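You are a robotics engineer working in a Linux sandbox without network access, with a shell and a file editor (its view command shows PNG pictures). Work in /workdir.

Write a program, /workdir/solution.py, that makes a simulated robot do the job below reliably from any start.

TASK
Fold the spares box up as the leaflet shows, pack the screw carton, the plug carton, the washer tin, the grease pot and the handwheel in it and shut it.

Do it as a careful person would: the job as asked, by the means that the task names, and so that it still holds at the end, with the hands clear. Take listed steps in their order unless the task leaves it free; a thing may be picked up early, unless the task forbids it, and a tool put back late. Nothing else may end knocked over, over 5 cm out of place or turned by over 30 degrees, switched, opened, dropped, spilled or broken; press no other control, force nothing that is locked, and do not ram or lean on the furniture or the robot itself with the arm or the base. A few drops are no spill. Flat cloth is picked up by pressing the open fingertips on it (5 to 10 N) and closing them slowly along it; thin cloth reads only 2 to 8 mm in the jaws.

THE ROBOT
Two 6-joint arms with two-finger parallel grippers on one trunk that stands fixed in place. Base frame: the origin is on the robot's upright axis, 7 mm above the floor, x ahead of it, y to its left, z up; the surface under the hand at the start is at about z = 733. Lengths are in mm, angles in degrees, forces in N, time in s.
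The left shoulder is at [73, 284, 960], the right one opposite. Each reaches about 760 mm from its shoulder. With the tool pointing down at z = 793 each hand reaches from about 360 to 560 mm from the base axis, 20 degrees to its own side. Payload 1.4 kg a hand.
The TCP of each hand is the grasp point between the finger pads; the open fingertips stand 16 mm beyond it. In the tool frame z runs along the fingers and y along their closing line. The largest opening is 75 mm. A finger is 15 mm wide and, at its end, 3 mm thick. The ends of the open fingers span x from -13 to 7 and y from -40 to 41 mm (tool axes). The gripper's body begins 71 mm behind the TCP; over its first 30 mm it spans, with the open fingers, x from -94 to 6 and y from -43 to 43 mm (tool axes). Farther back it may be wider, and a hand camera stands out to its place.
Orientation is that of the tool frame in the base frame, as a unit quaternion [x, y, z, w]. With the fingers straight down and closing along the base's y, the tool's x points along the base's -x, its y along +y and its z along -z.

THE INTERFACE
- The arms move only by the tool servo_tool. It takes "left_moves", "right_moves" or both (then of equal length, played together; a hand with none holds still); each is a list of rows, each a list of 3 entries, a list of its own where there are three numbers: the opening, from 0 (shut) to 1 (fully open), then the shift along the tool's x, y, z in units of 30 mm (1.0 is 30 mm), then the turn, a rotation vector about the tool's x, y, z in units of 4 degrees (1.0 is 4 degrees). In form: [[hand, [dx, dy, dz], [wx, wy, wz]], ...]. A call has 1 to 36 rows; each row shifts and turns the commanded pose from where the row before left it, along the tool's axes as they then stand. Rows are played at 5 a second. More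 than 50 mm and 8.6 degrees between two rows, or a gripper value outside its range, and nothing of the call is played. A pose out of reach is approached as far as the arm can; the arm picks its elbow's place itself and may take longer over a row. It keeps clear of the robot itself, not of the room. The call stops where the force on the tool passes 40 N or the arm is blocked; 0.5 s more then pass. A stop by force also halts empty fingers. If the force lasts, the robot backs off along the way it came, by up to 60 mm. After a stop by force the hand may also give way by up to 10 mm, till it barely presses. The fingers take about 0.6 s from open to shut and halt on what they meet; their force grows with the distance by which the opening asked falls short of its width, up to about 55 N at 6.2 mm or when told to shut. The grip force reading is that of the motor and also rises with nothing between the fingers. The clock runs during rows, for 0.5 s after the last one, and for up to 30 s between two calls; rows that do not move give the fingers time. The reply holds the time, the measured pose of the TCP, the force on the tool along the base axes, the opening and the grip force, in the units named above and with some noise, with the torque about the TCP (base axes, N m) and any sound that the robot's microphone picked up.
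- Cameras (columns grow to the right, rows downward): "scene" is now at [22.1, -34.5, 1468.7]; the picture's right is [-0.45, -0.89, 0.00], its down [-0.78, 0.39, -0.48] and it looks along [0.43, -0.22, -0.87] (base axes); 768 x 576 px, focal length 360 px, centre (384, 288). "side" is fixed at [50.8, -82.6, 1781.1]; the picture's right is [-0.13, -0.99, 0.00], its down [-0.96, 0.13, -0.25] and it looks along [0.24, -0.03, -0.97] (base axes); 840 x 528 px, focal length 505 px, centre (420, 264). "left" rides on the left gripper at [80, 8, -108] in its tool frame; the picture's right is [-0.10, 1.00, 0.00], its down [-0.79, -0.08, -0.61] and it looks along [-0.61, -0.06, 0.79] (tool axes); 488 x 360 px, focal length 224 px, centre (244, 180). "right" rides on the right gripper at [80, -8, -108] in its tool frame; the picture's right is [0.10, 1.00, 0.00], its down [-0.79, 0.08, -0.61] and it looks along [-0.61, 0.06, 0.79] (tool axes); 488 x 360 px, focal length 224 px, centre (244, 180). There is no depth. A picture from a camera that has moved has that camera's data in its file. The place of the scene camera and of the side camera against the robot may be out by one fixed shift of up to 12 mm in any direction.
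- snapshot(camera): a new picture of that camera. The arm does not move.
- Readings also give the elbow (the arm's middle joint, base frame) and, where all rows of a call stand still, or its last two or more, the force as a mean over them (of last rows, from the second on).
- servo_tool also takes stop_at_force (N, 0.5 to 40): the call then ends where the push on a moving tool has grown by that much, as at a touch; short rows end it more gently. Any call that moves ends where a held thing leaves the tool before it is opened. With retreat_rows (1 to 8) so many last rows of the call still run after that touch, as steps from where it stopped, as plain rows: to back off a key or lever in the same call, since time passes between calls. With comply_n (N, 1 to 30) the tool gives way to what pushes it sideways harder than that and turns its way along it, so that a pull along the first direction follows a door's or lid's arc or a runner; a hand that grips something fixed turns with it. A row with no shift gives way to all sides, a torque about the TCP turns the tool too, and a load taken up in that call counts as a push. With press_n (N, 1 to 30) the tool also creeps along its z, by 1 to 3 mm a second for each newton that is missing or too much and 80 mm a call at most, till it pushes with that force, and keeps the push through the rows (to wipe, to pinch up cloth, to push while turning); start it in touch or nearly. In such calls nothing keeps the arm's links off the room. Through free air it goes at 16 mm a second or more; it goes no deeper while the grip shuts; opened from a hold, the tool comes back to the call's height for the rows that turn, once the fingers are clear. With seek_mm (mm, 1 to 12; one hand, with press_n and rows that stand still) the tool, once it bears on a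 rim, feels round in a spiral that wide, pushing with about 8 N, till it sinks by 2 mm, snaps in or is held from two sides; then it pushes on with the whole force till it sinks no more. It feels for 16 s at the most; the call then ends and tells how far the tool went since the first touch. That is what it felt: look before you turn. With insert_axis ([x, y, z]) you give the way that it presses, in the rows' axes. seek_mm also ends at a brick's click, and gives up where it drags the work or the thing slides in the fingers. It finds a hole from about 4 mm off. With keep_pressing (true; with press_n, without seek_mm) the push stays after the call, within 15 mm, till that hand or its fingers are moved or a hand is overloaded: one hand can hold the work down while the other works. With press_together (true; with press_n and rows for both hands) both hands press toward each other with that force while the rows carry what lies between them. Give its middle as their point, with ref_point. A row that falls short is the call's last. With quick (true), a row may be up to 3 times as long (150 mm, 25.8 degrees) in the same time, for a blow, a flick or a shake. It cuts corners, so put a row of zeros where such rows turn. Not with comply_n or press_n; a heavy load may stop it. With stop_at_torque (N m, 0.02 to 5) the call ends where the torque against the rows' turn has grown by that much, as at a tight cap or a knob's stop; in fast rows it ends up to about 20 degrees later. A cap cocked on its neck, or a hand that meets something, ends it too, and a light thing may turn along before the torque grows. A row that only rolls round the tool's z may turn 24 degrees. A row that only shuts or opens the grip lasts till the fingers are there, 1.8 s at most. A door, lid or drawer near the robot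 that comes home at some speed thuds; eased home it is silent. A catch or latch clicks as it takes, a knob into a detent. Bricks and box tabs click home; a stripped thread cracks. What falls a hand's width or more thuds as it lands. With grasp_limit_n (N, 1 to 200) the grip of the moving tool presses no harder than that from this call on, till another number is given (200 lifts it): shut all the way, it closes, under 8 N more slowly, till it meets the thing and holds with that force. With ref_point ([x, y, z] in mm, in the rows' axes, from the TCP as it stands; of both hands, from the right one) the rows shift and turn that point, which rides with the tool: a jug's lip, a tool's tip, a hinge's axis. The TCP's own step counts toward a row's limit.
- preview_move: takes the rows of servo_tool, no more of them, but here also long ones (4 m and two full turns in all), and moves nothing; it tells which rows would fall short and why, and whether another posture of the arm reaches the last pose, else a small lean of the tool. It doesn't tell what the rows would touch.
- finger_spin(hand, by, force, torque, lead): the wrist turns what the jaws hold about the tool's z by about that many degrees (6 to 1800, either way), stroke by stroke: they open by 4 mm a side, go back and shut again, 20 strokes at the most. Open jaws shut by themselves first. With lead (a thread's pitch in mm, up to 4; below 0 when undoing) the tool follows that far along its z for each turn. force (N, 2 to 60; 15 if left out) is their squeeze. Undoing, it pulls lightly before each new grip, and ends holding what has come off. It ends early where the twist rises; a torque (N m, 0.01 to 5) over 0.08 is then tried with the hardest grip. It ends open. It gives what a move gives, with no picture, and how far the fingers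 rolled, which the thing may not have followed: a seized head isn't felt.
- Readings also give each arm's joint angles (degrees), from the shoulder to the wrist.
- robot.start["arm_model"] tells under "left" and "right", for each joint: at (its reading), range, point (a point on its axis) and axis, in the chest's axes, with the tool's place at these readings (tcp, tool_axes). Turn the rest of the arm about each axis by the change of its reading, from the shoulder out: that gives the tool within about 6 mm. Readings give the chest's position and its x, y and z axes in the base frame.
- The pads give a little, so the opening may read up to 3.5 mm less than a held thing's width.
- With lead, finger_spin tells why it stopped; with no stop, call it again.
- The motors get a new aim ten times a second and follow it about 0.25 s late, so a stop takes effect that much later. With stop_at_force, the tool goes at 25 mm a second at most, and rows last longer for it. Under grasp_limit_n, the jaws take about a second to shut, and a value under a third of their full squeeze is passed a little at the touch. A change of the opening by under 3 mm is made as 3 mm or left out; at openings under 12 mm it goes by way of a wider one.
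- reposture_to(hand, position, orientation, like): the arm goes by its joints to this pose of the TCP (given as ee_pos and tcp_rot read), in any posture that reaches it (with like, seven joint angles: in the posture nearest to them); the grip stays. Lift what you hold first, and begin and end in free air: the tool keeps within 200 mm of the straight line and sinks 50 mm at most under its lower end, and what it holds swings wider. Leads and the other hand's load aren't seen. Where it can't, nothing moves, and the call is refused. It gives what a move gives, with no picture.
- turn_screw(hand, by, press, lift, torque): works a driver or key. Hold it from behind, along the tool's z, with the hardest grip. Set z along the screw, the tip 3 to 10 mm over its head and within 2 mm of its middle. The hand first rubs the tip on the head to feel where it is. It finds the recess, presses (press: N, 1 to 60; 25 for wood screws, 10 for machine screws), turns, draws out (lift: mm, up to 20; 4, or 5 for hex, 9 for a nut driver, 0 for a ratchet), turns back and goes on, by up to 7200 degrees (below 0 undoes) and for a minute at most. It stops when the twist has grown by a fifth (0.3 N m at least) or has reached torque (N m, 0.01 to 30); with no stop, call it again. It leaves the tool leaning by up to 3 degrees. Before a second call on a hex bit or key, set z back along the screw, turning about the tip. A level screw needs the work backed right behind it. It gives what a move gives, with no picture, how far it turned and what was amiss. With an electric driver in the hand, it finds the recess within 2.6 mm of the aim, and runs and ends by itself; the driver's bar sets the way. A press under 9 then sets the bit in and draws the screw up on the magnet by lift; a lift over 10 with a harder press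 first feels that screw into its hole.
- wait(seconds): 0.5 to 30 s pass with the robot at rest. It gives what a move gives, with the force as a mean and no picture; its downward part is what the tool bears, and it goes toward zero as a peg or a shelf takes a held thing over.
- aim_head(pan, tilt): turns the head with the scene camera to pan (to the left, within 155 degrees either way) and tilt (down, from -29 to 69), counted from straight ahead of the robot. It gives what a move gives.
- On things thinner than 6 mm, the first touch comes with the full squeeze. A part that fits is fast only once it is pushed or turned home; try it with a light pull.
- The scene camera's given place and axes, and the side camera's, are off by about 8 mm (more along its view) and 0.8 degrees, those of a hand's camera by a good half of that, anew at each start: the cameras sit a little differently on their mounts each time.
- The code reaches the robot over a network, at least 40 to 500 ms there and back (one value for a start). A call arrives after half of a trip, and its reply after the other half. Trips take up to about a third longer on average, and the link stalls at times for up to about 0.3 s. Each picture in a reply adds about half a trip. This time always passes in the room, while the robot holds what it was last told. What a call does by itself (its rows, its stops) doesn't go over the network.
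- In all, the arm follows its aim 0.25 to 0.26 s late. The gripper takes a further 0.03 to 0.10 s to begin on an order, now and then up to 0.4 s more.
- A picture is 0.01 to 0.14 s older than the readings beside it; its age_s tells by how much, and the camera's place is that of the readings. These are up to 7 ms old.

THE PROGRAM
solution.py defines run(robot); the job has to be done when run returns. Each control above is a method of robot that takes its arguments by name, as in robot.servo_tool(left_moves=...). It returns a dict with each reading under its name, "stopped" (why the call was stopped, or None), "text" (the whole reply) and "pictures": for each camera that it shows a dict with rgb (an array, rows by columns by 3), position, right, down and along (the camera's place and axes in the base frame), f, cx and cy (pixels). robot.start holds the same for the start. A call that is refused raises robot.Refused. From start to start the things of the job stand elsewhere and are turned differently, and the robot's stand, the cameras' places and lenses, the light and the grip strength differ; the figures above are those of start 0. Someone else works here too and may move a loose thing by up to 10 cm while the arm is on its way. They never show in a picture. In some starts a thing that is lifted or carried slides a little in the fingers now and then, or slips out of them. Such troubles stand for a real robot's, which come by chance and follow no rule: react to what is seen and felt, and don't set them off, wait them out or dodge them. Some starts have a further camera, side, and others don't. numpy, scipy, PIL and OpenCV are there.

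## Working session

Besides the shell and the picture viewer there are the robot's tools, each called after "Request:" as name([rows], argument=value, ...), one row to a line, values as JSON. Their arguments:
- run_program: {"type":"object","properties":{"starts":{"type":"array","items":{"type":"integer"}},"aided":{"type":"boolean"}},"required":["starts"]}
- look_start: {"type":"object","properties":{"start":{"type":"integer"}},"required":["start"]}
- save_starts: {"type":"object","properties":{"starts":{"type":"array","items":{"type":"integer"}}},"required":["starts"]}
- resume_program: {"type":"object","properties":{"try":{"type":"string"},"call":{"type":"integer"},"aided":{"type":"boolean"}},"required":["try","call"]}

Start 0 reads:
t: 0.0
left_ee_pos: [273.2, -16.6, 946.2]
left_tcp_rot: [0.003, 1.0, -0.001, 0.004]
left_ft_force: [0.7, 0.5, 0.1]
left_ft_torque: [0.0, 0.01, -0.02]
left_opening: 74.9
left_grasp_force: 0.0
left_joint angles: [51.1, 30.5, 0.0, 73.4, 75.7, 90.3, 50.8]
left_elbow: [156.8, 180.1, 1187.1]
right_ee_pos: [267.9, -369.9, 943.4]
right_tcp_rot: [-0.007, 1.0, 0.003, 0.003]
right_ft_force: [0.2, 0.7, 1.0]
right_ft_torque: [0.05, -0.01, 0.0]
right_opening: 74.9
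right_grasp_force: 0.0
right_joint angles: [-15.7, -2.0, 0.0, 114.8, 66.9, 89.5, -16.5]
right_elbow: [71.0, -303.0, 1224.1]
chest position: [0.0, -0.2, 960.1]
chest axes: [[1.0, 0.0, 0.0], [0.0, 1.0, 0.0], [0.0, 0.0, 1.0]]
head pan, tilt: [-26.8, 61.0]
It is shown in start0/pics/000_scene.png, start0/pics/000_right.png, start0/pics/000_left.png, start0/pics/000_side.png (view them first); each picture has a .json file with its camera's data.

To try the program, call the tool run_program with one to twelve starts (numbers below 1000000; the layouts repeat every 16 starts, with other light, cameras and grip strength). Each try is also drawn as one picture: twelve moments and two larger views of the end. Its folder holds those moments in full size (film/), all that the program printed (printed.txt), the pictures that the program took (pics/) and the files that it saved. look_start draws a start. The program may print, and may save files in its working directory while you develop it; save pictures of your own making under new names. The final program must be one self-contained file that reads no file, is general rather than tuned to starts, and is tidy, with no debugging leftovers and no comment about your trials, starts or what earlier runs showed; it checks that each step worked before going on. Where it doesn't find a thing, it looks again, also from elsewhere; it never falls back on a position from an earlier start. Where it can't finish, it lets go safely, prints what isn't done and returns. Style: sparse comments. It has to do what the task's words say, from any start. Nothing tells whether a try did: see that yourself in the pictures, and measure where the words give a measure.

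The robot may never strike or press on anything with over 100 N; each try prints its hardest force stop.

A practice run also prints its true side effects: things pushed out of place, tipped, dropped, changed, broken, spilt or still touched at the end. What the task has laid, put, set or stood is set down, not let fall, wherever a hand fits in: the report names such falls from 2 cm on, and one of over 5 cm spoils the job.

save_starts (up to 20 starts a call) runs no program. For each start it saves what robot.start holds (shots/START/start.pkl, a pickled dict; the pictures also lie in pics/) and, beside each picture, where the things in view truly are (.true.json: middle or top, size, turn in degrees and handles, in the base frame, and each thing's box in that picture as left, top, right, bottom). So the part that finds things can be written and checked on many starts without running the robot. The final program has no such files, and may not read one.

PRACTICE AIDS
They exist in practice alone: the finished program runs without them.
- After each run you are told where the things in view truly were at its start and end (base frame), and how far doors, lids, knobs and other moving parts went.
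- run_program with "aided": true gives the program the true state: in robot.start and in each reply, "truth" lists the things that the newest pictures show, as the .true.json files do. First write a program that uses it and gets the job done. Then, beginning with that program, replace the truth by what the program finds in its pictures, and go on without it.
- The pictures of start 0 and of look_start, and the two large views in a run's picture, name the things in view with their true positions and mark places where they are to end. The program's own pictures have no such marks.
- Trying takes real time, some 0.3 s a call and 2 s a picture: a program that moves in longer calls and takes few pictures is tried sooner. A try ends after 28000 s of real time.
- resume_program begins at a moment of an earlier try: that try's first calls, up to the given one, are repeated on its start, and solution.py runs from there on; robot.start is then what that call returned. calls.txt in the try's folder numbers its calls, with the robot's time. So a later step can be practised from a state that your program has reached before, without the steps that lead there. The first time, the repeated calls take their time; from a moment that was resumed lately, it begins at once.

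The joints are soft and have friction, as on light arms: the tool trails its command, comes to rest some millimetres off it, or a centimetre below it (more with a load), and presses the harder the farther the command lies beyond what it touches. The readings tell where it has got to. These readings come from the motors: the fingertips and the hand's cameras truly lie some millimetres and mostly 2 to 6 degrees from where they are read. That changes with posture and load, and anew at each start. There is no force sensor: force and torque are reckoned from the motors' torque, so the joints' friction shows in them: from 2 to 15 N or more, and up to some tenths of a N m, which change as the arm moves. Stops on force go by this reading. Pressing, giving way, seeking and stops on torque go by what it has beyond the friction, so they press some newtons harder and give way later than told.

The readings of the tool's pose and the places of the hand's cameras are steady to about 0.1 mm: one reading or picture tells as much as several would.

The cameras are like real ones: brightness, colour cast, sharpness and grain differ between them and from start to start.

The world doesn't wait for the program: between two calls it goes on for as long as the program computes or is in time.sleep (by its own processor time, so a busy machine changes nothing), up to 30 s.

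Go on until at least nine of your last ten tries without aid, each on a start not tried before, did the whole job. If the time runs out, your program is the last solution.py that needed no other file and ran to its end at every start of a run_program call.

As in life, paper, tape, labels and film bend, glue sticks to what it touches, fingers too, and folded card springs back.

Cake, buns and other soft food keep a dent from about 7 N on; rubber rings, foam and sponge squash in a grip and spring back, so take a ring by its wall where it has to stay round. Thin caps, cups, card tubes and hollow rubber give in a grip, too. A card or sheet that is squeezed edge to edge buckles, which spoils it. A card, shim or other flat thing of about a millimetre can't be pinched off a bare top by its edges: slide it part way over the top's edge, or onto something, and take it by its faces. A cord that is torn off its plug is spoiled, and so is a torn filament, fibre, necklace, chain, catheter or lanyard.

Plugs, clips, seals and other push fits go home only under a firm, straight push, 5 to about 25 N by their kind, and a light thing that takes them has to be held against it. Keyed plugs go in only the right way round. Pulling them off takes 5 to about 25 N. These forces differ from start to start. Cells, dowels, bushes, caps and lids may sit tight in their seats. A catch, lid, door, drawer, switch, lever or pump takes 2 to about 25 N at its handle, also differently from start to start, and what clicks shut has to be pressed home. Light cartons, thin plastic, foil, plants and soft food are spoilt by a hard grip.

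```bash
cd /workdir; ls -laR . | head -60; cat start0/pics/*.json; nproc; python3 -V; python3 -c "import cv2, numpy, scipy; print(cv2.__version__, numpy.__version__, scipy.__version__)"
```

```text
.:
total 16
drwxr-xr-x  4 agent agent 4096 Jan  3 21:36 .
drwxr-xr-x 22 root  root  4096 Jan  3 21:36 ..
drwxr-xr-x  2 agent agent 4096 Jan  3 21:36 pics
drwxr-xr-x  3 agent agent 4096 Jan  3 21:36 start0

./pics:
total 8
drwxr-xr-x 2 agent agent 4096 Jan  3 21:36 .
drwxr-xr-x 4 agent agent 4096 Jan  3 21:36 ..

./start0:
total 12
drwxr-xr-x 3 agent agent 4096 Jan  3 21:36 .
drwxr-xr-x 4 agent agent 4096 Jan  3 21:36 ..
drwxr-xr-x 2 agent agent 4096 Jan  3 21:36 pics

./start0/pics:
total 1672
drwxr-xr-x 2 agent agent   4096 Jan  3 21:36 .
drwxr-xr-x 3 agent agent   4096 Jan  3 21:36 ..
-rw-r--r-- 1 agent agent    195 Jan  1  1970 000_left.json
-rw-r--r-- 1 agent agent 250782 Jan  1  1970 000_left.png
-rw-r--r-- 1 agent agent    194 Jan  1  1970 000_right.json
-rw-r--r-- 1 agent agent 278989 Jan  1  1970 000_right.png
-rw-r--r-- 1 agent agent    196 Jan  1  1970 000_scene.json
-rw-r--r-- 1 agent agent 626935 Jan  1  1970 000_scene.png
-rw-r--r-- 1 agent agent    195 Jan  1  1970 000_side.json
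-rw-r--r-- 1 agent agent 520021 Jan  1  1970 000_side.png
{"position": [192.6, -7.9, 1053.6], "right": [0.1025, 0.9947, -0.0005], "down": [0.7794, -0.08, 0.6214], "along": [0.6181, -0.0641, -0.7835], "f": 223.6, "cx": 244.0, "cy": 180.0, "age_s": 0.041}{"position": [186.5, -379.9, 1050.3], "right": [-0.111, 0.9938, 0.0059], "down": [0.78, 0.0834, 0.6202], "along": [0.6158, 0.0734, -0.7845], "f": 223.6, "cx": 244.0, "cy": 180.0, "age_s": 0.042}{"position": [22.1, -34.5, 1468.7], "right": [-0.4514, -0.8923, 0.0], "down": [-0.7807, 0.3949, -0.4843], "along": [0.4321, -0.2186, -0.8749], "f": 359.5, "cx": 384.0, "cy": 288.0, "age_s": 0.043}{"position": [50.8, -82.6, 1781.1], "right": [-0.1304, -0.9915, 0.0], "down": [-0.9612, 0.1264, -0.2454], "along": [0.2433, -0.032, -0.9694], "f": 504.9, "cx": 420.0, "cy": 264.0, "age_s": 0.107}2
Python 3.13.15
4.12.0 2.3.5 1.16.1
```

View /workdir/start0/pics/000_scene.png

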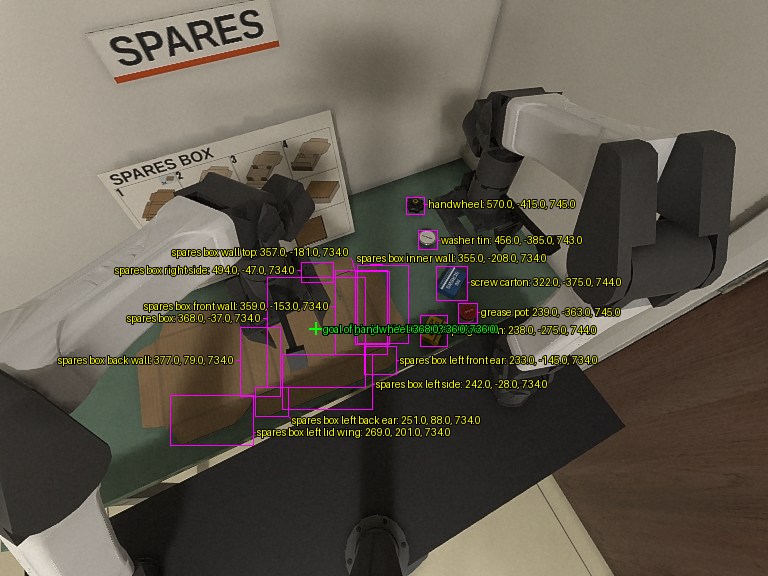

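View /workdir/start0/pics/000_right.png

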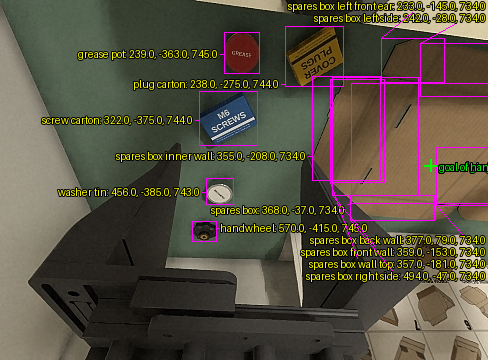

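View /workdir/start0/pics/000_left.png

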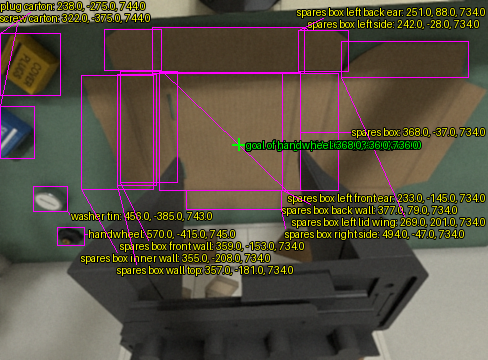

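View /workdir/start0/pics/000_side.png

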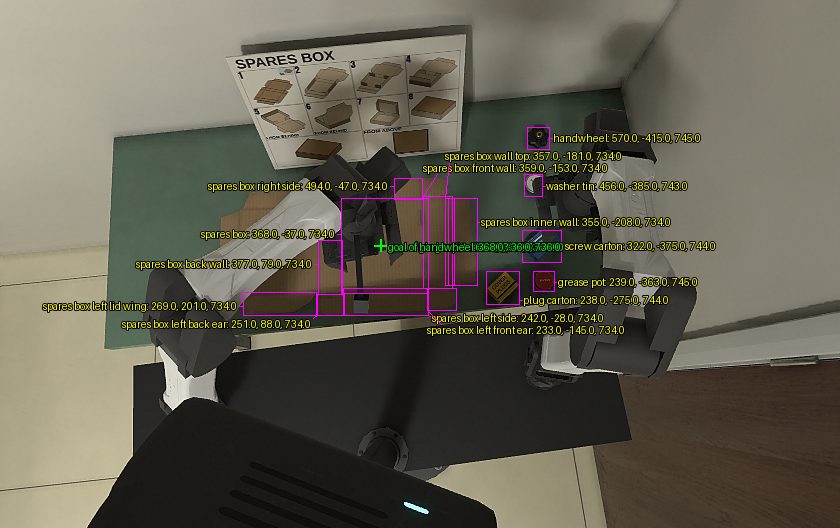

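Request:
save_starts(starts=[0,1,2,3,4,5,6,7,8,9,10,11,12,13,14,15])

```text
shots/0: start.pkl, pics/000_scene.true.json, pics/000_right.true.json, pics/000_left.true.json, pics/000_side.true.json
shots/1: start.pkl, pics/000_scene.true.json, pics/000_right.true.json, pics/000_left.true.json, pics/000_side.true.json
shots/2: start.pkl, pics/000_scene.true.json, pics/000_right.true.json, pics/000_left.true.json, pics/000_side.true.json
shots/3: start.pkl, pics/000_scene.true.json, pics/000_right.true.json, pics/000_left.true.json, pics/000_side.true.json
shots/4: start.pkl, pics/000_scene.true.json, pics/000_right.true.json, pics/000_left.true.json
shots/5: start.pkl, pics/000_scene.true.json, pics/000_right.true.json, pics/000_left.true.json, pics/000_side.true.json
shots/6: start.pkl, pics/000_scene.true.json, pics/000_right.true.json, pics/000_left.true.json, pics/000_side.true.json
shots/7: start.pkl, pics/000_scene.true.json, pics/000_right.true.json, pics/000_left.true.json, pics/000_side.true.json
shots/8: start.pkl, pics/000_scene.true.json, pics/000_right.true.json, pics/000_left.true.json, pics/000_side.true.json
shots/9: start.pkl, pics/000_scene.true.json, pics/000_right.true.json, pics/000_left.true.json
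shots/10: start.pkl, pics/000_scene.true.json, pics/000_right.true.json, pics/000_left.true.json, pics/000_side.true.json
shots/11: start.pkl, pics/000_scene.true.json, pics/000_right.true.json, pics/000_left.true.json, pics/000_side.true.json
shots/12: start.pkl, pics/000_scene.true.json, pics/000_right.true.json, pics/000_left.true.json, pics/000_side.true.json
shots/13: start.pkl, pics/000_scene.true.json, pics/000_right.true.json, pics/000_left.true.json, pics/000_side.true.json
shots/14: start.pkl, pics/000_scene.true.json, pics/000_right.true.json, pics/000_left.true.json, pics/000_side.true.json
shots/15: start.pkl, pics/000_scene.true.json, pics/000_right.true.json, pics/000_left.true.json
```

```bash
cd /workdir; ls shots/0 shots/0/pics; cat shots/0/pics/000_side.true.json; echo; python3 -c "
import pickle
d=pickle.load(open('shots/0/start.pkl','rb'))
for k,v in d.items():
    if k!='pictures': print(k,':',v)
for k,v in d['pictures'].items():
    print(k,{a:(b if a!='rgb' else b.shape) for a,b in v.items()})
"
```

```text
shots/0:
pics
start.pkl

shots/0/pics:
000_left.json
000_left.png
000_left.true.json
000_right.json
000_right.png
000_right.true.json
000_scene.json
000_scene.png
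000_scene.true.json
000_side.json
000_side.png
000_side.true.json
{"time_s": 0.0, "things": [{"name": "spares box", "centre": [368.0, -37.0, 734.0], "size": [203.0, 183.0, 3.0], "yaw": -4.0, "tilt": 0, "foot_top_z": [733.0, 736.0], "box": [341, 198, 428, 293]}, {"name": "screw carton", "centre": [322.0, -375.0, 744.0], "size": [68.0, 44.0, 22.0], "yaw": 122.0, "tilt": 0, "foot_top_z": [733.0, 755.0], "box": [522, 230, 561, 262]}, {"name": "spares box inside", "top": [368.0, -36.0, 736.0], "size": [176.0, 146.0], "yaw": -4.0}, {"name": "plug carton", "centre": [238.0, -275.0, 744.0], "size": [54.0, 40.0, 22.0], "yaw": -54.0, "tilt": 0, "foot_top_z": [733.0, 755.0], "box": [486, 271, 519, 304]}, {"name": "washer tin", "centre": [456.0, -385.0, 743.0], "size": [46.0, 46.0, 20.0], "yaw": 40.0, "tilt": 0, "foot_top_z": [733.0, 753.0], "box": [524, 174, 542, 196]}, {"name": "grease pot", "centre": [239.0, -363.0, 745.0], "size": [40.0, 40.0, 24.0], "yaw": 86.0, "tilt": 0, "foot_top_z": [733.0, 757.0], "box": [533, 271, 554, 291]}, {"name": "handwheel", "centre": [570.0, -415.0, 745.0], "size": [47.0, 46.0, 24.0], "yaw": -75.0, "tilt": 0, "foot_top_z": [733.0, 757.0], "box": [527, 127, 549, 149]}, {"name": "spares box left side", "centre": [242.0, -28.0, 734.0], "moves": "turns", "axis": [0.08, 1.0, 0.0], "pivot": [266.0, -30.0, 734.0], "now": 0.0, "shut_open": [90.0, 0.0], "box": [343, 288, 428, 315]}, {"name": "spares box left back ear", "centre": [251.0, 88.0, 734.0], "handles": [[262.0, 108.0, 734.0]], "moves": "turns", "axis": [1.0, -0.08, 0.0], "pivot": [248.0, 60.0, 734.0], "now": 0.0, "shut_open": [90.0, 0.0], "box": [317, 294, 344, 315]}, {"name": "spares box left front ear", "centre": [233.0, -145.0, 734.0], "handles": [[241.0, -168.0, 734.0]], "moves": "turns", "axis":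 [-1.0, 0.08, 0.0], "pivot": [235.0, -116.0, 734.0], "now": -0.0, "shut_open": [90.0, 0.0], "box": [427, 288, 456, 310]}, {"name": "spares box back wall", "centre": [377.0, 79.0, 734.0], "moves": "turns", "axis": [1.0, -0.08, 0.0], "pivot": [375.0, 54.0, 734.0], "now": -0.0, "shut_open": [90.0, 0.0], "box": [318, 240, 342, 294]}, {"name": "spares box front wall", "centre": [359.0, -153.0, 734.0], "moves": "turns", "axis": [-1.0, 0.08, 0.0], "pivot": [361.0, -129.0, 734.0], "now": -0.0, "shut_open": [90.0, 0.0], "box": [423, 196, 452, 288]}, {"name": "spares box inner wall", "centre": [355.0, -208.0, 734.0], "handles": [[353.0, -225.0, 734.0]], "moves": "turns", "axis": [-1.0, 0.08, 0.0], "pivot": [356.0, -184.0, 734.0], "now": 0.0, "shut_open": [90.0, 0.0], "box": [448, 198, 477, 285]}, {"name": "spares box wall top", "centre": [357.0, -181.0, 734.0], "moves": "turns", "axis": [-1.0, 0.08, 0.0], "pivot": [357.0, -178.0, 734.0], "now": -0.0, "shut_open": [90.0, 0.0], "box": [445, 198, 454, 285]}, {"name": "spares box left lid wing", "centre": [269.0, 201.0, 734.0], "handles": [[256.0, 214.0, 734.0]], "moves": "turns", "axis": [0.08, 1.0, 0.0], "pivot": [288.0, 197.0, 734.0], "now": 0.0, "shut_open": [90.0, 0.0], "box": [243, 292, 316, 315]}, {"name": "spares box right side", "centre": [494.0, -47.0, 734.0], "moves": "turns", "axis": [-0.08, -1.0, 0.0], "pivot": [469.0, -45.0, 734.0], "now": 0.0, "shut_open": [90.0, 0.0], "box": [394, 178, 422, 199]}]}
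stopped : None
text : t: 0.0
left_ee_pos: [273.2, -16.6, 946.2]
left_tcp_rot: [0.003, 1.0, -0.001, 0.004]
left_ft_force: [0.7, 0.5, 0.1]
left_ft_torque: [0.0, 0.01, -0.02]
left_opening: 74.9
left_grasp_force: 0.0
left_joint angles: [51.1, 30.5, 0.0, 73.4, 75.7, 90.3, 50.8]
left_elbow: [156.8, 180.1, 1187.1]
right_ee_pos: [267.9, -369.9, 943.4]
right_tcp_rot: [-0.007, 1.0, 0.003, 0.003]
right_ft_force: [0.2, 0.7, 1.0]
right_ft_torque: [0.05, -0.01, 0.0]
right_opening: 74.9
right_grasp_force: 0.0
right_joint angles: [-15.7, -2.0, 0.0, 114.8, 66.9, 89.5, -16.5]
right_elbow: [71.0, -303.0, 1224.1]
chest position: [0.0, -0.2, 960.1]
chest axes: [[1.0, 0.0, 0.0], [0.0, 1.0, 0.0], [0.0, 0.0, 1.0]]
head pan, tilt: [-26.8, 61.0]
t : 0.0
left_ee_pos : [273.2, -16.6, 946.2]
left_tcp_rot : [0.003, 1.0, -0.001, 0.004]
left_ft_force : [0.7, 0.5, 0.1]
left_ft_torque : [0.0, 0.01, -0.02]
left_opening : 74.9
left_grasp_force : 0.0
left_joint angles : [51.1, 30.5, 0.0, 73.4, 75.7, 90.3, 50.8]
left_elbow : [156.8, 180.1, 1187.1]
right_ee_pos : [267.9, -369.9, 943.4]
right_tcp_rot : [-0.007, 1.0, 0.003, 0.003]
right_ft_force : [0.2, 0.7, 1.0]
right_ft_torque : [0.05, -0.01, 0.0]
right_opening : 74.9
right_grasp_force : 0.0
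right_joint angles : [-15.7, -2.0, 0.0, 114.8, 66.9, 89.5, -16.5]
right_elbow : [71.0, -303.0, 1224.1]
chest position : [0.0, -0.2, 960.1]
chest axes : [[1.0, 0.0, 0.0], [0.0, 1.0, 0.0], [0.0, 0.0, 1.0]]
head pan, tilt : [-26.8, 61.0]
arm_model : {'left': {'at': [51.06, 30.5, 0.0, 73.38, 75.69, 90.32, 50.78], 'range': [[-148.0, 173.0], [-88.0, 118.0], [0.0, 0.0], [2.0, 175.0], [-88.0, 88.0], [2.0, 178.0], [-118.0, 118.0]], 'point': [[60.0, 300.0, -40.9], [72.6, 284.4, 0.0], [72.6, 284.4, 0.0], [156.8, 180.2, 227.5], [315.3, -16.0, 226.9], [340.5, -47.1, 153.2], [316.0, -16.5, 117.6]], 'axis': [[0.0, 0.0, -1.0], [0.7778, 0.6285, 0.0], [0.0, 0.0, 0.0], [0.7778, 0.6285, 0.0], [0.7778, 0.6285, 0.0], [0.6285, -0.7778, 0.0076], [-0.009, 0.0024, 1.0]], 'slides': [False, False, False, False, False, False, False], 'tcp': [273.2, -16.6, -13.7], 'tool_axes': [[-0.9999, 0.0049, -0.0091], [0.0049, 1.0, -0.0024], [0.009, -0.0024, -1.0]]}, 'right': {'at': [-15.7, -1.98, 0.0, 114.82, 66.86, 89.53, -16.46], 'range': [[-148.0, 173.0], [-88.0, 118.0], [0.0, 0.0], [2.0, 175.0], [-88.0, 88.0], [2.0, 178.0], [-118.0, 118.0]], 'point': [[60.0, -300.0, -40.9], [79.3, -305.4, 0.0], [79.3, -305.4, 0.0], [70.5, -302.9, 263.8], [310.3, -370.3, 224.0], [348.7, -381.1, 150.2], [310.9, -370.2, 114.7]], 'axis': [[0.0, 0.0, 1.0], [0.2706, 0.9627, 0.0], [0.0, 0.0, 0.0], [0.2706, 0.9627, 0.0], [0.2706, 0.9627, 0.0], [-0.9627, 0.2706, -0.0051], [0.0071, 0.0065, -1.0]], 'slides': [False, False, False, False, False, False, False], 'tcp': [267.8, -370.0, -16.6], 'tool_axes': [[-0.9999, -0.0132, -0.0072], [-0.0133, 0.9999, 0.0064], [0.0071, 0.0065, -1.0]]}}
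scene {'position': array([  22.1,  -34.5, 1468.7]), 'right': array([-0.4514, -0.8923,  0.    ]), 'down': array([-0.7807,  0.3949, -0.4843]), 'along': array([ 0.4321, -0.2186, -0.8749]), 'f': 359.5, 'cx': 384.0, 'cy': 288.0, 'age_s': 0.043, 'rgb': (576, 768, 3)}
right {'position': array([ 186.5, -379.9, 1050.3]), 'right': array([-0.111 ,  0.9938,  0.0059]), 'down': array([0.78  , 0.0834, 0.6202]), 'along': array([ 0.6158,  0.0734, -0.7845]), 'f': 223.6, 'cx': 244.0, 'cy': 180.0, 'age_s': 0.042, 'rgb': (360, 488, 3)}
left {'position': array([ 192.6,   -7.9, 1053.6]), 'right': array([ 1.025e-01,  9.947e-01, -5.000e-04]), 'down': array([ 0.7794, -0.08  ,  0.6214]), 'along': array([ 0.6181, -0.0641, -0.7835]), 'f': 223.6, 'cx': 244.0, 'cy': 180.0, 'age_s': 0.041, 'rgb': (360, 488, 3)}
side {'position': array([  50.8,  -82.6, 1781.1]), 'right': array([-0.1304, -0.9915,  0.    ]), 'down': array([-0.9612,  0.1264, -0.2454]), 'along': array([ 0.2433, -0.032 , -0.9694]), 'f': 504.9, 'cx': 420.0, 'cy': 264.0, 'age_s': 0.107, 'rgb': (528, 840, 3)}
```

```bash
cd /workdir; python3 -c "
import pickle, numpy as np
from PIL import Image
ims=[]
for s in range(16):
    d=pickle.load(open(f'shots/{s}/start.pkl','rb'))
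    ims.append(d['pictures']['scene']['rgb'])
    print(s,d['left_ee_pos'],d['right_ee_pos'],d.get('head pan, tilt'),d['chest position'], [ (k,v['rgb'].shape,v['f']) for k,v in d['pictures'].items()])
import os; os.makedirs('v',exist_ok=True)
for j in range(4):
    a=np.vstack([np.hstack(ims[4*j:4*j+2]),np.hstack(ims[4*j+2:4*j+4])])
    Image.fromarray(a).save(f'v/scene{j}.png')
"
```

```text
0 [273.2, -16.6, 946.2] [267.9, -369.9, 943.4] [-26.8, 61.0] [0.0, -0.2, 960.1] [('scene', (576, 768, 3), 359.5), ('right', (360, 488, 3), 223.6), ('left', (360, 488, 3), 223.6), ('side', (528, 840, 3), 504.9)]
1 [293.3, 158.0, 1010.2] [306.9, -131.0, 1004.1] [5.6, 60.6] [-0.0, -0.1, 960.0] [('scene', (576, 768, 3), 392.6), ('right', (360, 488, 3), 223.6), ('left', (360, 488, 3), 223.6), ('side', (528, 840, 3), 526.2)]
2 [315.4, 104.2, 945.6] [287.5, -169.1, 1002.8] [-2.4, 63.1] [-0.1, -0.0, 960.0] [('scene', (576, 768, 3), 330.0), ('right', (360, 488, 3), 223.6), ('left', (360, 488, 3), 223.6), ('side', (528, 840, 3), 725.3)]
3 [304.9, 138.7, 954.2] [302.4, -136.6, 954.6] [10.1, 61.3] [-0.0, -0.1, 960.0] [('scene', (576, 768, 3), 398.5), ('right', (360, 488, 3), 223.6), ('left', (360, 488, 3), 223.6), ('side', (528, 840, 3), 406.9)]
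4 [254.0, 104.0, 1009.8] [301.1, -140.8, 1017.0] [-2.2, 64.7] [-0.1, 0.2, 960.1] [('scene', (576, 768, 3), 309.4), ('right', (360, 488, 3), 223.6), ('left', (360, 488, 3), 223.6)]
5 [326.6, 224.6, 1002.4] [276.6, -438.6, 959.6] [-0.1, 56.3] [0.0, 0.2, 960.1] [('scene', (576, 768, 3), 354.5), ('right', (360, 488, 3), 223.6), ('left', (360, 488, 3), 223.6), ('side', (528, 840, 3), 725.3)]
6 [323.8, 76.8, 956.6] [345.1, -189.9, 955.2] [-1.8, 60.7] [-0.0, -0.1, 960.0] [('scene', (576, 768, 3), 323.6), ('right', (360, 488, 3), 223.6), ('left', (360, 488, 3), 223.6), ('side', (528, 840, 3), 611.6)]
7 [333.6, 209.8, 948.2] [315.8, -96.4, 948.7] [14.9, 61.9] [0.1, 0.0, 960.0] [('scene', (576, 768, 3), 384.0), ('right', (360, 488, 3), 223.6), ('left', (360, 488, 3), 223.6), ('side', (528, 840, 3), 725.3)]
8 [304.2, 134.6, 962.0] [314.6, -109.9, 962.1] [10.1, 62.9] [0.0, -0.2, 959.9] [('scene', (576, 768, 3), 326.5), ('right', (360, 488, 3), 223.6), ('left', (360, 488, 3), 223.6), ('side', (528, 840, 3), 725.3)]
9 [311.5, 115.5, 961.6] [351.8, -176.2, 960.6] [9.8, 61.5] [0.0, 0.0, 960.1] [('scene', (576, 768, 3), 377.6), ('right', (360, 488, 3), 223.6), ('left', (360, 488, 3), 223.6)]
10 [315.8, 103.3, 947.5] [349.0, -184.0, 947.2] [0.6, 63.1] [-0.0, -0.0, 960.0] [('scene', (576, 768, 3), 333.9), ('right', (360, 488, 3), 223.6), ('left', (360, 488, 3), 223.6), ('side', (528, 840, 3), 689.2)]
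11 [267.3, 59.7, 957.2] [325.1, -224.1, 957.1] [-6.2, 60.4] [-0.1, -0.0, 959.9] [('scene', (576, 768, 3), 351.7), ('right', (360, 488, 3), 223.6), ('left', (360, 488, 3), 223.6), ('side', (528, 840, 3), 624.8)]
12 [318.8, 95.9, 953.1] [320.0, -228.0, 952.1] [0.7, 63.6] [-0.0, 0.0, 960.0] [('scene', (576, 768, 3), 298.2), ('right', (360, 488, 3), 223.6), ('left', (360, 488, 3), 223.6), ('side', (528, 840, 3), 526.4)]
13 [292.4, 160.3, 1021.6] [277.7, -440.3, 948.6] [3.8, 61.8] [0.0, 0.1, 959.9] [('scene', (576, 768, 3), 342.8), ('right', (360, 488, 3), 223.6), ('left', (360, 488, 3), 223.6), ('side', (528, 840, 3), 569.3)]
14 [316.5, 100.4, 977.1] [278.5, -179.0, 1016.4] [-6.1, 61.1] [0.2, 0.0, 960.1] [('scene', (576, 768, 3), 341.2), ('right', (360, 488, 3), 223.6), ('left', (360, 488, 3), 223.6), ('side', (528, 840, 3), 502.6)]
15 [261.1, 77.5, 987.4] [291.4, -161.2, 1025.0] [5.7, 62.2] [0.1, 0.1, 960.1] [('scene', (576, 768, 3), 297.2), ('right', (360, 488, 3), 223.6), ('left', (360, 488, 3), 223.6)]
```

View /workdir/v/scene0.png

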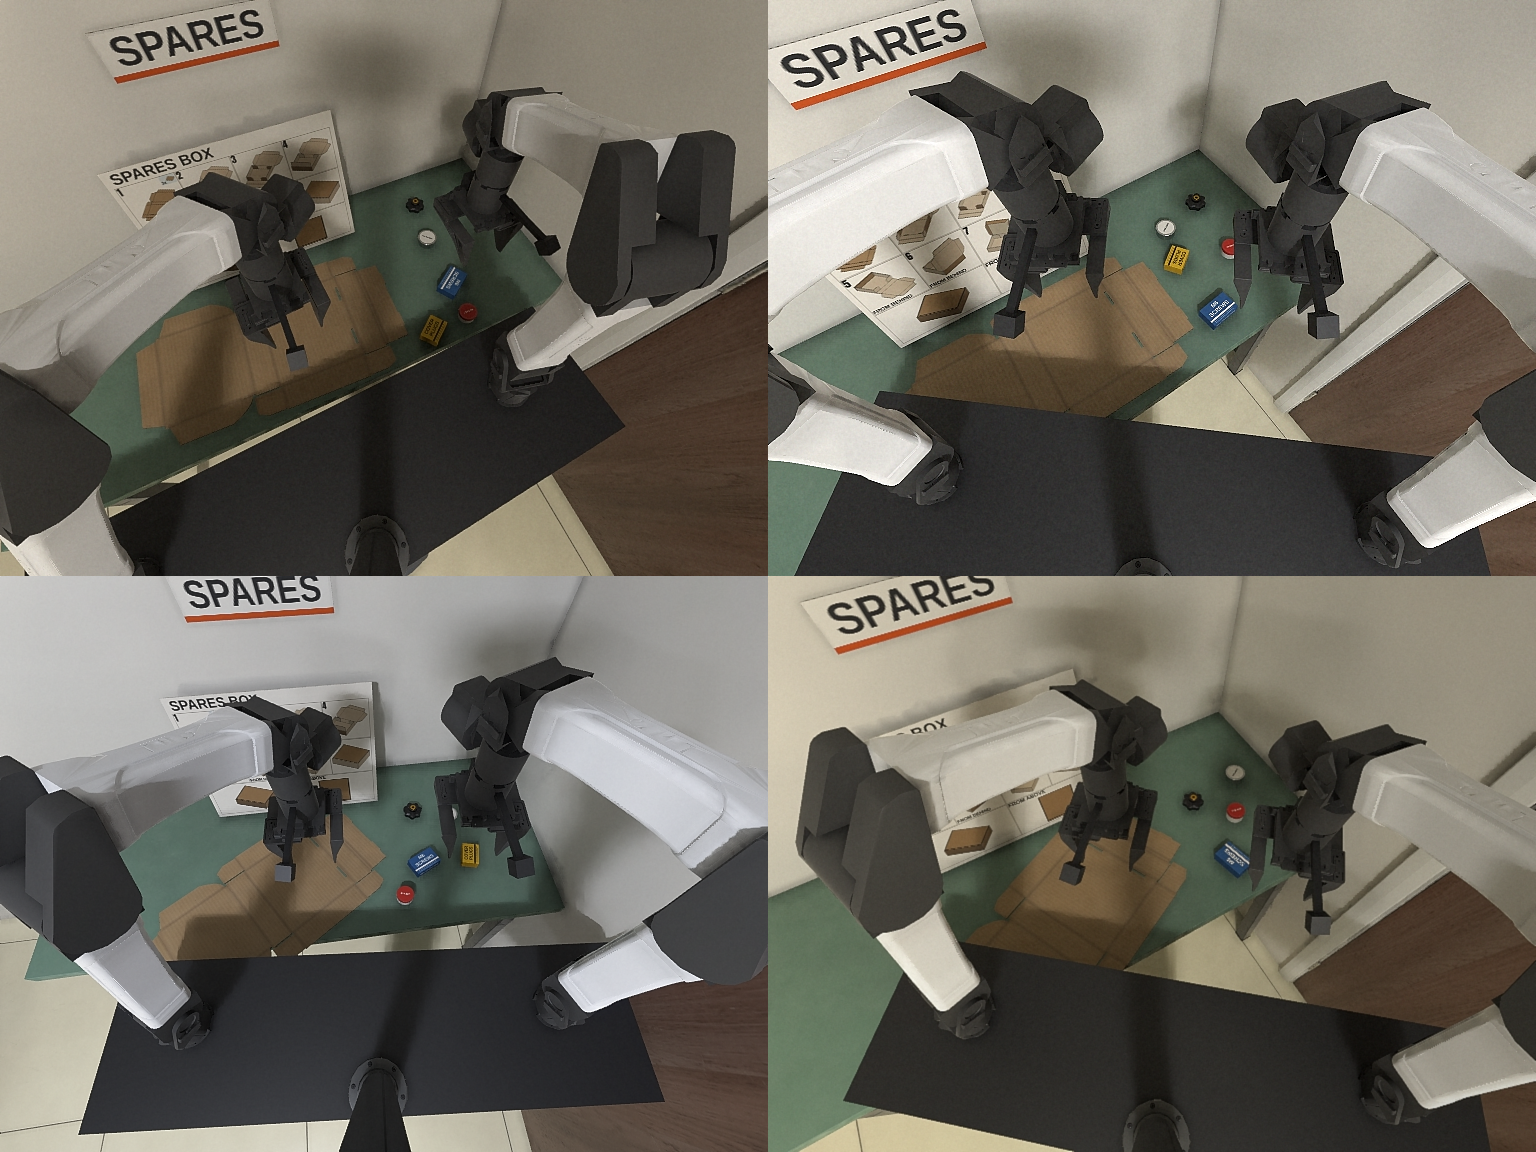

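View /workdir/v/scene1.png

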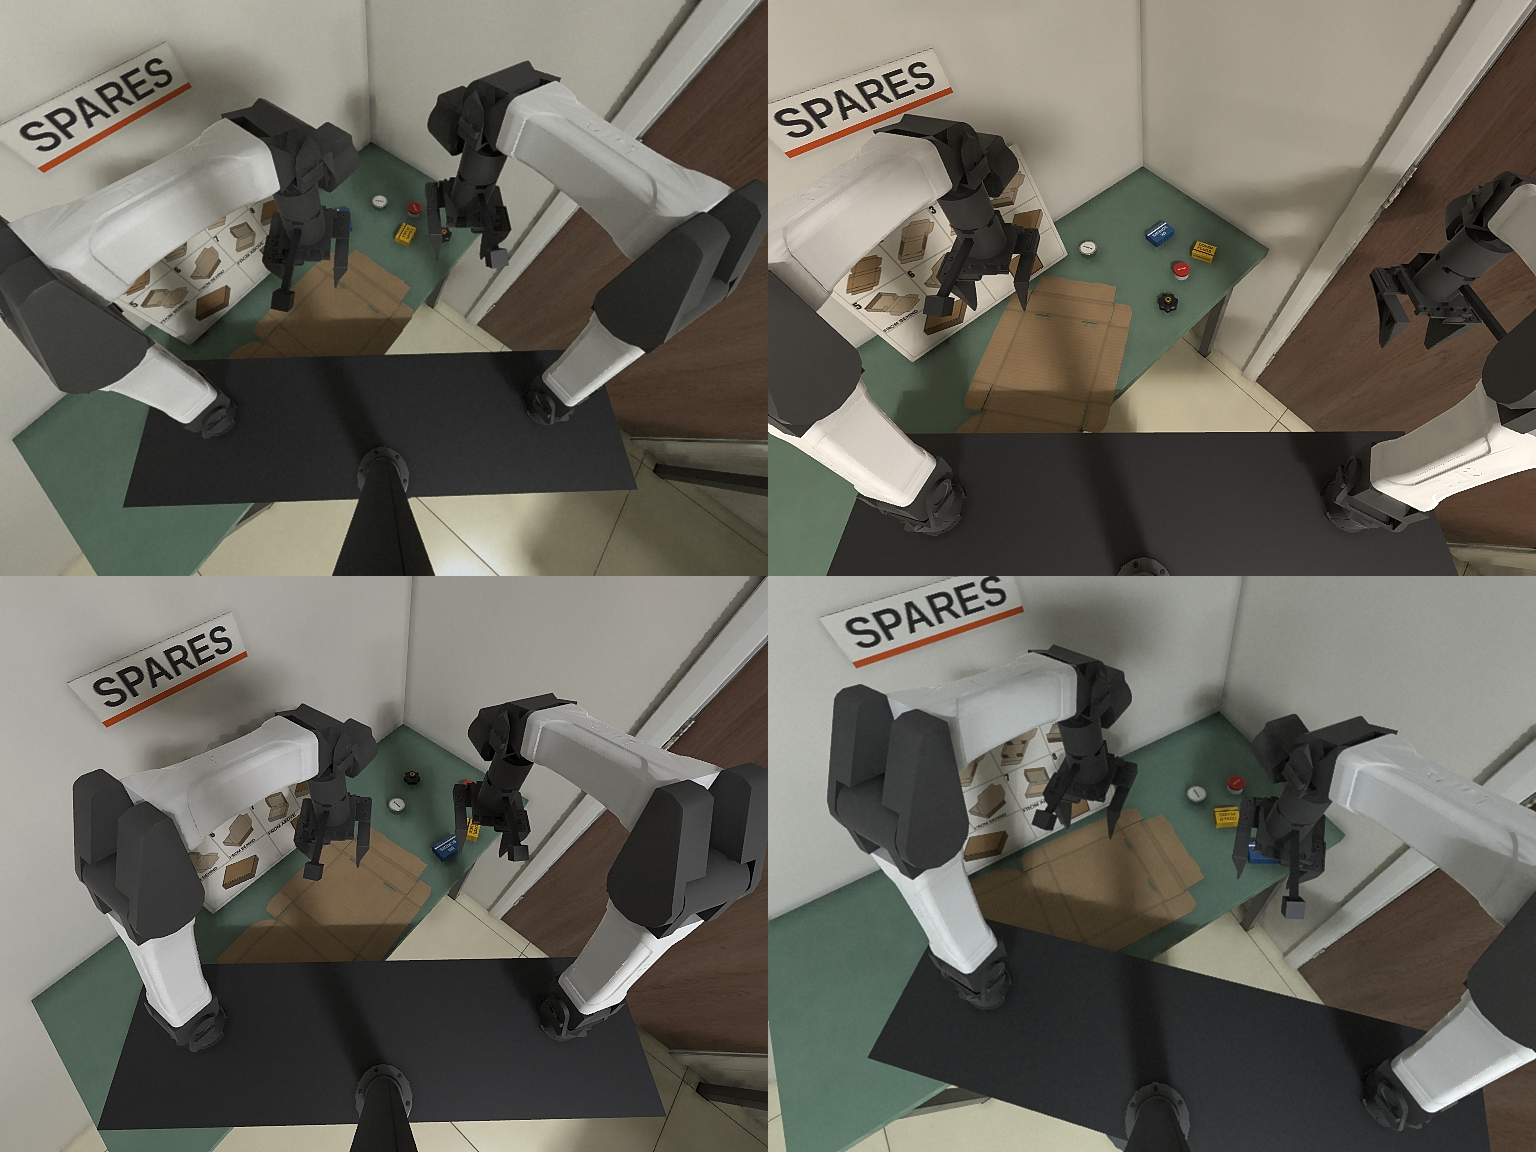

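```bash
cd /workdir; python3 -c "
import json,glob
for s in range(16):
    T={}
    for f in glob.glob(f'shots/{s}/pics/*.true.json'):
        for t in json.load(open(f))['things']: T[t['name']]=t
    print('== ',s)
    for n in ['spares box','screw carton','plug carton','washer tin','grease pot','handwheel']:
        if n in T: t=T[n]; print('  ',n,t['centre'],t['size'],t['yaw'],end=';')
    print([n for n in T if not n.startswith('spares box') and n not in ['screw carton','plug carton','washer tin','grease pot','handwheel']])
"
```

```text
==  0
   spares box [368.0, -37.0, 734.0] [203.0, 183.0, 3.0] -4.0;   screw carton [322.0, -375.0, 744.0] [68.0, 44.0, 22.0] 122.0;   plug carton [238.0, -275.0, 744.0] [54.0, 40.0, 22.0] -54.0;   washer tin [456.0, -385.0, 743.0] [46.0, 46.0, 20.0] 40.0;   grease pot [239.0, -363.0, 745.0] [40.0, 40.0, 24.0] 86.0;   handwheel [570.0, -415.0, 745.0] [47.0, 46.0, 24.0] -75.0;[]
==  1
   spares box [330.0, 161.0, 736.0] [203.0, 183.0, 3.0] 40.0;   screw carton [421.0, -96.0, 745.0] [68.0, 44.0, 22.0] -42.0;   plug carton [535.0, -1.0, 745.0] [54.0, 40.0, 22.0] 167.0;   washer tin [616.0, 31.0, 744.0] [46.0, 46.0, 20.0] 161.0;   grease pot [578.0, -118.0, 746.0] [40.0, 40.0, 24.0] -61.0;   handwheel [712.0, -34.0, 746.0] [47.0, 46.0, 24.0] -94.0;['leaflet']
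==  2
   spares box [375.0, 175.0, 735.0] [203.0, 183.0, 3.0] 39.0;   screw carton [400.0, -128.0, 744.0] [68.0, 44.0, 22.0] -59.0;   plug carton [415.0, -243.0, 744.0] [54.0, 40.0, 22.0] -9.0;   washer tin [536.0, -205.0, 743.0] [46.0, 46.0, 20.0] -29.0;   grease pot [314.0, -75.0, 745.0] [40.0, 40.0, 24.0] 80.0;   handwheel [556.0, -113.0, 745.0] [47.0, 46.0, 24.0] 84.0;[]
==  3
   spares box [340.0, 200.0, 744.0] [203.0, 183.0, 3.0] 67.0;   screw carton [456.0, -81.0, 754.0] [68.0, 44.0, 22.0] 53.0;   plug carton [572.0, -178.0, 754.0] [54.0, 40.0, 22.0] 119.0;   washer tin [692.0, -66.0, 753.0] [46.0, 46.0, 20.0] -22.0;   grease pot [578.0, -76.0, 755.0] [40.0, 40.0, 24.0] 117.0;   handwheel [598.0, 23.0, 755.0] [47.0, 46.0, 24.0] 178.0;[]
==  4
   spares box [277.0, 114.0, 735.0] [203.0, 183.0, 3.0] 50.0;   screw carton [582.0, 98.0, 744.0] [68.0, 44.0, 22.0] -172.0;   plug carton [528.0, -80.0, 744.0] [54.0, 40.0, 22.0] 152.0;   washer tin [643.0, -9.0, 743.0] [46.0, 46.0, 20.0] -101.0;   grease pot [614.0, -111.0, 745.0] [40.0, 40.0, 24.0] -165.0;   handwheel [527.0, -187.0, 745.0] [47.0, 46.0, 24.0] -127.0;[]
==  5
   spares box [350.0, 201.0, 748.0] [203.0, 183.0, 3.0] 80.0;   screw carton [690.0, -38.0, 758.0] [68.0, 44.0, 22.0] 133.0;   plug carton [627.0, -152.0, 758.0] [54.0, 40.0, 22.0] -113.0;   washer tin [636.0, 151.0, 757.0] [46.0, 46.0, 20.0] 66.0;   grease pot [564.0, -89.0, 759.0] [40.0, 40.0, 24.0] 107.0;   handwheel [475.0, -53.0, 759.0] [47.0, 46.0, 24.0] 88.0;['leaflet']
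==  6
   spares box [335.0, 76.0, 745.0] [203.0, 183.0, 3.0] 51.0;   screw carton [470.0, -177.0, 754.0] [68.0, 44.0, 22.0] 123.0;   plug carton [526.0, -247.0, 754.0] [54.0, 40.0, 22.0] 160.0;   washer tin [609.0, -49.0, 753.0] [46.0, 46.0, 20.0] 41.0;   grease pot [671.0, -262.0, 755.0] [40.0, 40.0, 24.0] 34.0;   handwheel [718.0, -99.0, 755.0] [47.0, 46.0, 24.0] 64.0;[]
==  7
   spares box [331.0, 212.0, 738.0] [203.0, 183.0, 3.0] 42.0;   screw carton [481.0, -110.0, 748.0] [68.0, 44.0, 22.0] 104.0;   plug carton [554.0, -15.0, 748.0] [54.0, 40.0, 22.0] 109.0;   washer tin [599.0, 65.0, 747.0] [46.0, 46.0, 20.0] 40.0;   grease pot [653.0, -22.0, 749.0] [40.0, 40.0, 24.0] -37.0;   handwheel [611.0, -132.0, 749.0] [47.0, 46.0, 24.0] 81.0;['leaflet']
==  8
   spares box [303.0, 182.0, 751.0] [203.0, 183.0, 3.0] 49.0;   screw carton [479.0, -46.0, 761.0] [68.0, 44.0, 22.0] 11.0;   plug carton [620.0, -161.0, 761.0] [54.0, 40.0, 22.0] -17.0;   washer tin [543.0, 36.0, 760.0] [46.0, 46.0, 20.0] -72.0;   grease pot [349.0, -31.0, 762.0] [40.0, 40.0, 24.0] 43.0;   handwheel [610.0, -18.0, 762.0] [47.0, 46.0, 24.0] -154.0;['leaflet']
==  9
   spares box [314.0, 112.0, 751.0] [203.0, 183.0, 3.0] 56.0;   screw carton [476.0, -77.0, 760.0] [68.0, 44.0, 22.0] -45.0;   plug carton [588.0, 38.0, 760.0] [54.0, 40.0, 22.0] 115.0;   washer tin [436.0, -188.0, 759.0] [46.0, 46.0, 20.0] -20.0;   grease pot [583.0, -168.0, 761.0] [40.0, 40.0, 24.0] 114.0;   handwheel [724.0, -55.0, 761.0] [47.0, 46.0, 24.0] -165.0;['leaflet']
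==  10
   spares box [298.0, 169.0, 737.0] [203.0, 183.0, 3.0] 45.0;   screw carton [661.0, -117.0, 746.0] [68.0, 44.0, 22.0] 13.0;   plug carton [618.0, 126.0, 746.0] [54.0, 40.0, 22.0] -63.0;   washer tin [535.0, -16.0, 745.0] [46.0, 46.0, 20.0] 118.0;   grease pot [585.0, -165.0, 747.0] [40.0, 40.0, 24.0] -120.0;   handwheel [470.0, -129.0, 747.0] [47.0, 46.0, 24.0] 168.0;['leaflet']
==  11
   spares box [342.0, 38.0, 747.0] [203.0, 183.0, 3.0] 48.0;   screw carton [701.0, -262.0, 756.0] [68.0, 44.0, 22.0] 152.0;   plug carton [606.0, -92.0, 756.0] [54.0, 40.0, 22.0] 147.0;   washer tin [629.0, -209.0, 755.0] [46.0, 46.0, 20.0] 35.0;   grease pot [529.0, -179.0, 757.0] [40.0, 40.0, 24.0] -19.0;   handwheel [480.0, -241.0, 757.0] [47.0, 46.0, 24.0] 17.0;['leaflet']
==  12
   spares box [340.0, 34.0, 742.0] [203.0, 183.0, 3.0] 44.0;   screw carton [490.0, -228.0, 752.0] [68.0, 44.0, 22.0] -105.0;   plug carton [673.0, -34.0, 752.0] [54.0, 40.0, 22.0] -43.0;   washer tin [559.0, -162.0, 751.0] [46.0, 46.0, 20.0] 178.0;   grease pot [594.0, -225.0, 753.0] [40.0, 40.0, 24.0] -139.0;   handwheel [603.0, 69.0, 753.0] [47.0, 46.0, 24.0] 52.0;['leaflet']
==  13
   spares box [295.0, 156.0, 739.0] [203.0, 183.0, 3.0] 55.0;   screw carton [515.0, -45.0, 749.0] [68.0, 44.0, 22.0] 13.0;   plug carton [574.0, -115.0, 749.0] [54.0, 40.0, 22.0] -70.0;   washer tin [636.0, 107.0, 748.0] [46.0, 46.0, 20.0] 145.0;   grease pot [684.0, -69.0, 750.0] [40.0, 40.0, 24.0] 9.0;   handwheel [581.0, 59.0, 750.0] [47.0, 46.0, 24.0] -107.0;['leaflet']
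==  14
   spares box [344.0, 95.0, 737.0] [203.0, 183.0, 3.0] 30.0;   screw carton [582.0, -260.0, 747.0] [68.0, 44.0, 22.0] -131.0;   plug carton [658.0, 85.0, 747.0] [54.0, 40.0, 22.0] 91.0;   washer tin [559.0, -90.0, 746.0] [46.0, 46.0, 20.0] 14.0;   grease pot [501.0, -149.0, 748.0] [40.0, 40.0, 24.0] -111.0;   handwheel [724.0, -137.0, 748.0] [47.0, 46.0, 24.0] 79.0;[]
==  15
   spares box [304.0, 93.0, 737.0] [203.0, 183.0, 3.0] 39.0;   screw carton [739.0, -176.0, 746.0] [68.0, 44.0, 22.0] -156.0;   plug carton [561.0, 37.0, 746.0] [54.0, 40.0, 22.0] -11.0;   washer tin [501.0, -118.0, 745.0] [46.0, 46.0, 20.0] 3.0;   grease pot [644.0, -110.0, 747.0] [40.0, 40.0, 24.0] 25.0;   handwheel [655.0, 70.0, 747.0] [47.0, 46.0, 24.0] 119.0;[]
```

```bash
cd /workdir; python3 -c "
import pickle, numpy as np
from PIL import Image
ims=[]
for s in [2,5,7,8]:
    d=pickle.load(open(f'shots/{s}/start.pkl','rb'))
    ims.append(d['pictures']['side']['rgb']); print(d['pictures']['side']['position'])
a=np.vstack([np.hstack(ims[0:2]),np.hstack(ims[2:4])])
Image.fromarray(a).save(f'v/side0.png')
import json,glob
P={}
for s in range(16):
    T={}
    for f in glob.glob(f'shots/{s}/pics/*.true.json'):
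        for t in json.load(open(f))['things']: T[t['name']]=t
    b=T['spares box']; 
    ax=T['spares box back wall']['axis'] if 'spares box back wall' in T else None
    a=np.radians(b['yaw']); R=np.array([[np.cos(a),-np.sin(a),0],[np.sin(a),np.cos(a),0],[0,0,1]]); c=np.array(b['centre'])
    for n,t in T.items():
        if n.startswith('spares box ') and 'pivot' in t:
            P.setdefault(n,[]).append(np.r_[R.T@(t['centre']-c),R.T@(t['pivot']-c),R.T@t['axis'],R.T@(t['handles'][0]-c) if 'handles' in t else [0,0,0],t['shut_open']])
        if n=='leaflet': print(s,t, R.T@(t['centre']-c))
np.set_printoptions(precision=1,suppress=True,linewidth=200)
for n,v in P.items(): print(n,len(v),np.mean(v,0))
"
```

```text
[ 506.6  256.3 2105.9]
[ 427.7 -204.3 1783.1]
[ 530.1  -58.9 2148.8]
[ 158.    67.4 2183.2]
1 {'name': 'leaflet', 'centre': [451.0, 390.0, 881.0], 'size': [420.0, 121.0, 295.0], 'yaw': -50.0, 'tilt': 0, 'foot_top_z': [734.0, 1029.0], 'box': [280, 61, 488, 333]} [239.88974024  97.6468767  145.        ]
5 {'name': 'leaflet', 'centre': [520.0, 396.0, 894.0], 'size': [420.0, 121.0, 295.0], 'yaw': -45.0, 'tilt': 0, 'foot_top_z': [747.0, 1042.0], 'box': [241, 67, 488, 360]} [ 221.55770204 -133.55592337  146.        ]
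7 {'name': 'leaflet', 'centre': [434.0, 435.0, 884.0], 'size': [420.0, 121.0, 295.0], 'yaw': -44.0, 'tilt': 0, 'foot_top_z': [737.0, 1032.0], 'box': [277, 25, 488, 360]} [225.76004224  96.80084363 146.        ]
8 {'name': 'leaflet', 'centre': [402.0, 391.0, 897.0], 'size': [420.0, 121.0, 295.0], 'yaw': -40.0, 'tilt': 0, 'foot_top_z': [750.0, 1044.0], 'box': [299, 25, 488, 360]} [222.68414614  62.40008862 146.        ]
9 {'name': 'leaflet', 'centre': [423.0, 349.0, 896.0], 'size': [420.0, 121.0, 295.0], 'yaw': -44.0, 'tilt': 0, 'foot_top_z': [749.0, 1044.0], 'box': [279, 29, 488, 360]} [257.43393117  42.16362271 145.        ]
10 {'name': 'leaflet', 'centre': [403.0, 371.0, 883.0], 'size': [420.0, 121.0, 295.0], 'yaw': -44.0, 'tilt': 0, 'foot_top_z': [735.0, 1030.0], 'box': [297, 21, 488, 360]} [217.08178182  68.58935778 146.        ]
11 {'name': 'leaflet', 'centre': [485.0, 258.0, 892.0], 'size': [420.0, 121.0, 295.0], 'yaw': -45.0, 'tilt': 0, 'foot_top_z': [745.0, 1040.0], 'box': [247, 86, 488, 360]} [259.17753831  40.93902336 145.        ]
12 {'name': 'leaflet', 'centre': [459.0, 287.0, 888.0], 'size': [420.0, 121.0, 295.0], 'yaw': -51.0, 'tilt': 0, 'foot_top_z': [741.0, 1035.0], 'box': [240, 63, 488, 360]} [261.35000397  99.3286234  146.        ]
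13 {'name': 'leaflet', 'centre': [391.0, 367.0, 885.0], 'size': [420.0, 121.0, 295.0], 'yaw': -39.0, 'tilt': 0, 'foot_top_z': [738.0, 1032.0], 'box': [273, 0, 488, 304]} [227.90441923  42.38603182 146.        ]
spares box left side 16 [-126.2   -0.2    0.  -101.6   -0.2    0.     0.     1.     0.     0.     0.     0.    90.     0. ]
spares box left back ear 10 [-125.9  116.     0.  -126.7   88.2    0.     1.    -0.     0.  -116.1  136.8    0.    90.     0. ]
spares box left front ear 15 [-126.1 -117.6    0.  -126.8  -88.4    0.    -1.    -0.     0.  -116.2 -140.4    0.    90.     0. ]
spares box back wall 16 [ -0.  116.1   0.   -0.1  91.5   0.    1.   -0.    0.    0.    0.    0.   90.    0. ]
spares box front wall 16 [  -0.1 -116.4    0.    -0.   -91.8    0.    -1.     0.     0.     0.     0.     0.    90.     0. ]
spares box inner wall 9 [  -0.1 -171.5    0.    -0.2 -147.5    0.    -1.     0.     0.    -0.  -187.8    0.    90.     0. ]
spares box wall top 14 [   0.  -144.3    0.    -0.  -140.8    0.    -1.     0.     0.     0.     0.     0.    90.     0. ]
spares box left lid wing 1 [-115.4  230.5    0.   -96.1  227.8    0.     0.     1.     0.  -129.2  242.6    0.    90.     0. ]
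spares box right side 16 [126.   -0.    0.  101.4  -0.    0.   -0.   -1.    0.    0.    0.    0.   90.    0. ]
spares box right front ear 8 [ 126.1 -117.3    0.   126.9  -87.8    0.    -1.    -0.     0.   122.  -139.9    0.    90.     0. ]
spares box right back ear 11 [125.8 115.4   0.  126.6  87.9   0.    1.   -0.    0.  121.7 136.6   0.   90.    0. ]
spares box lid 3 [ -1.  227.2   0.   -0.4 140.3   0.    1.    0.    0.    0.    0.    0.   90.    0. ]
```

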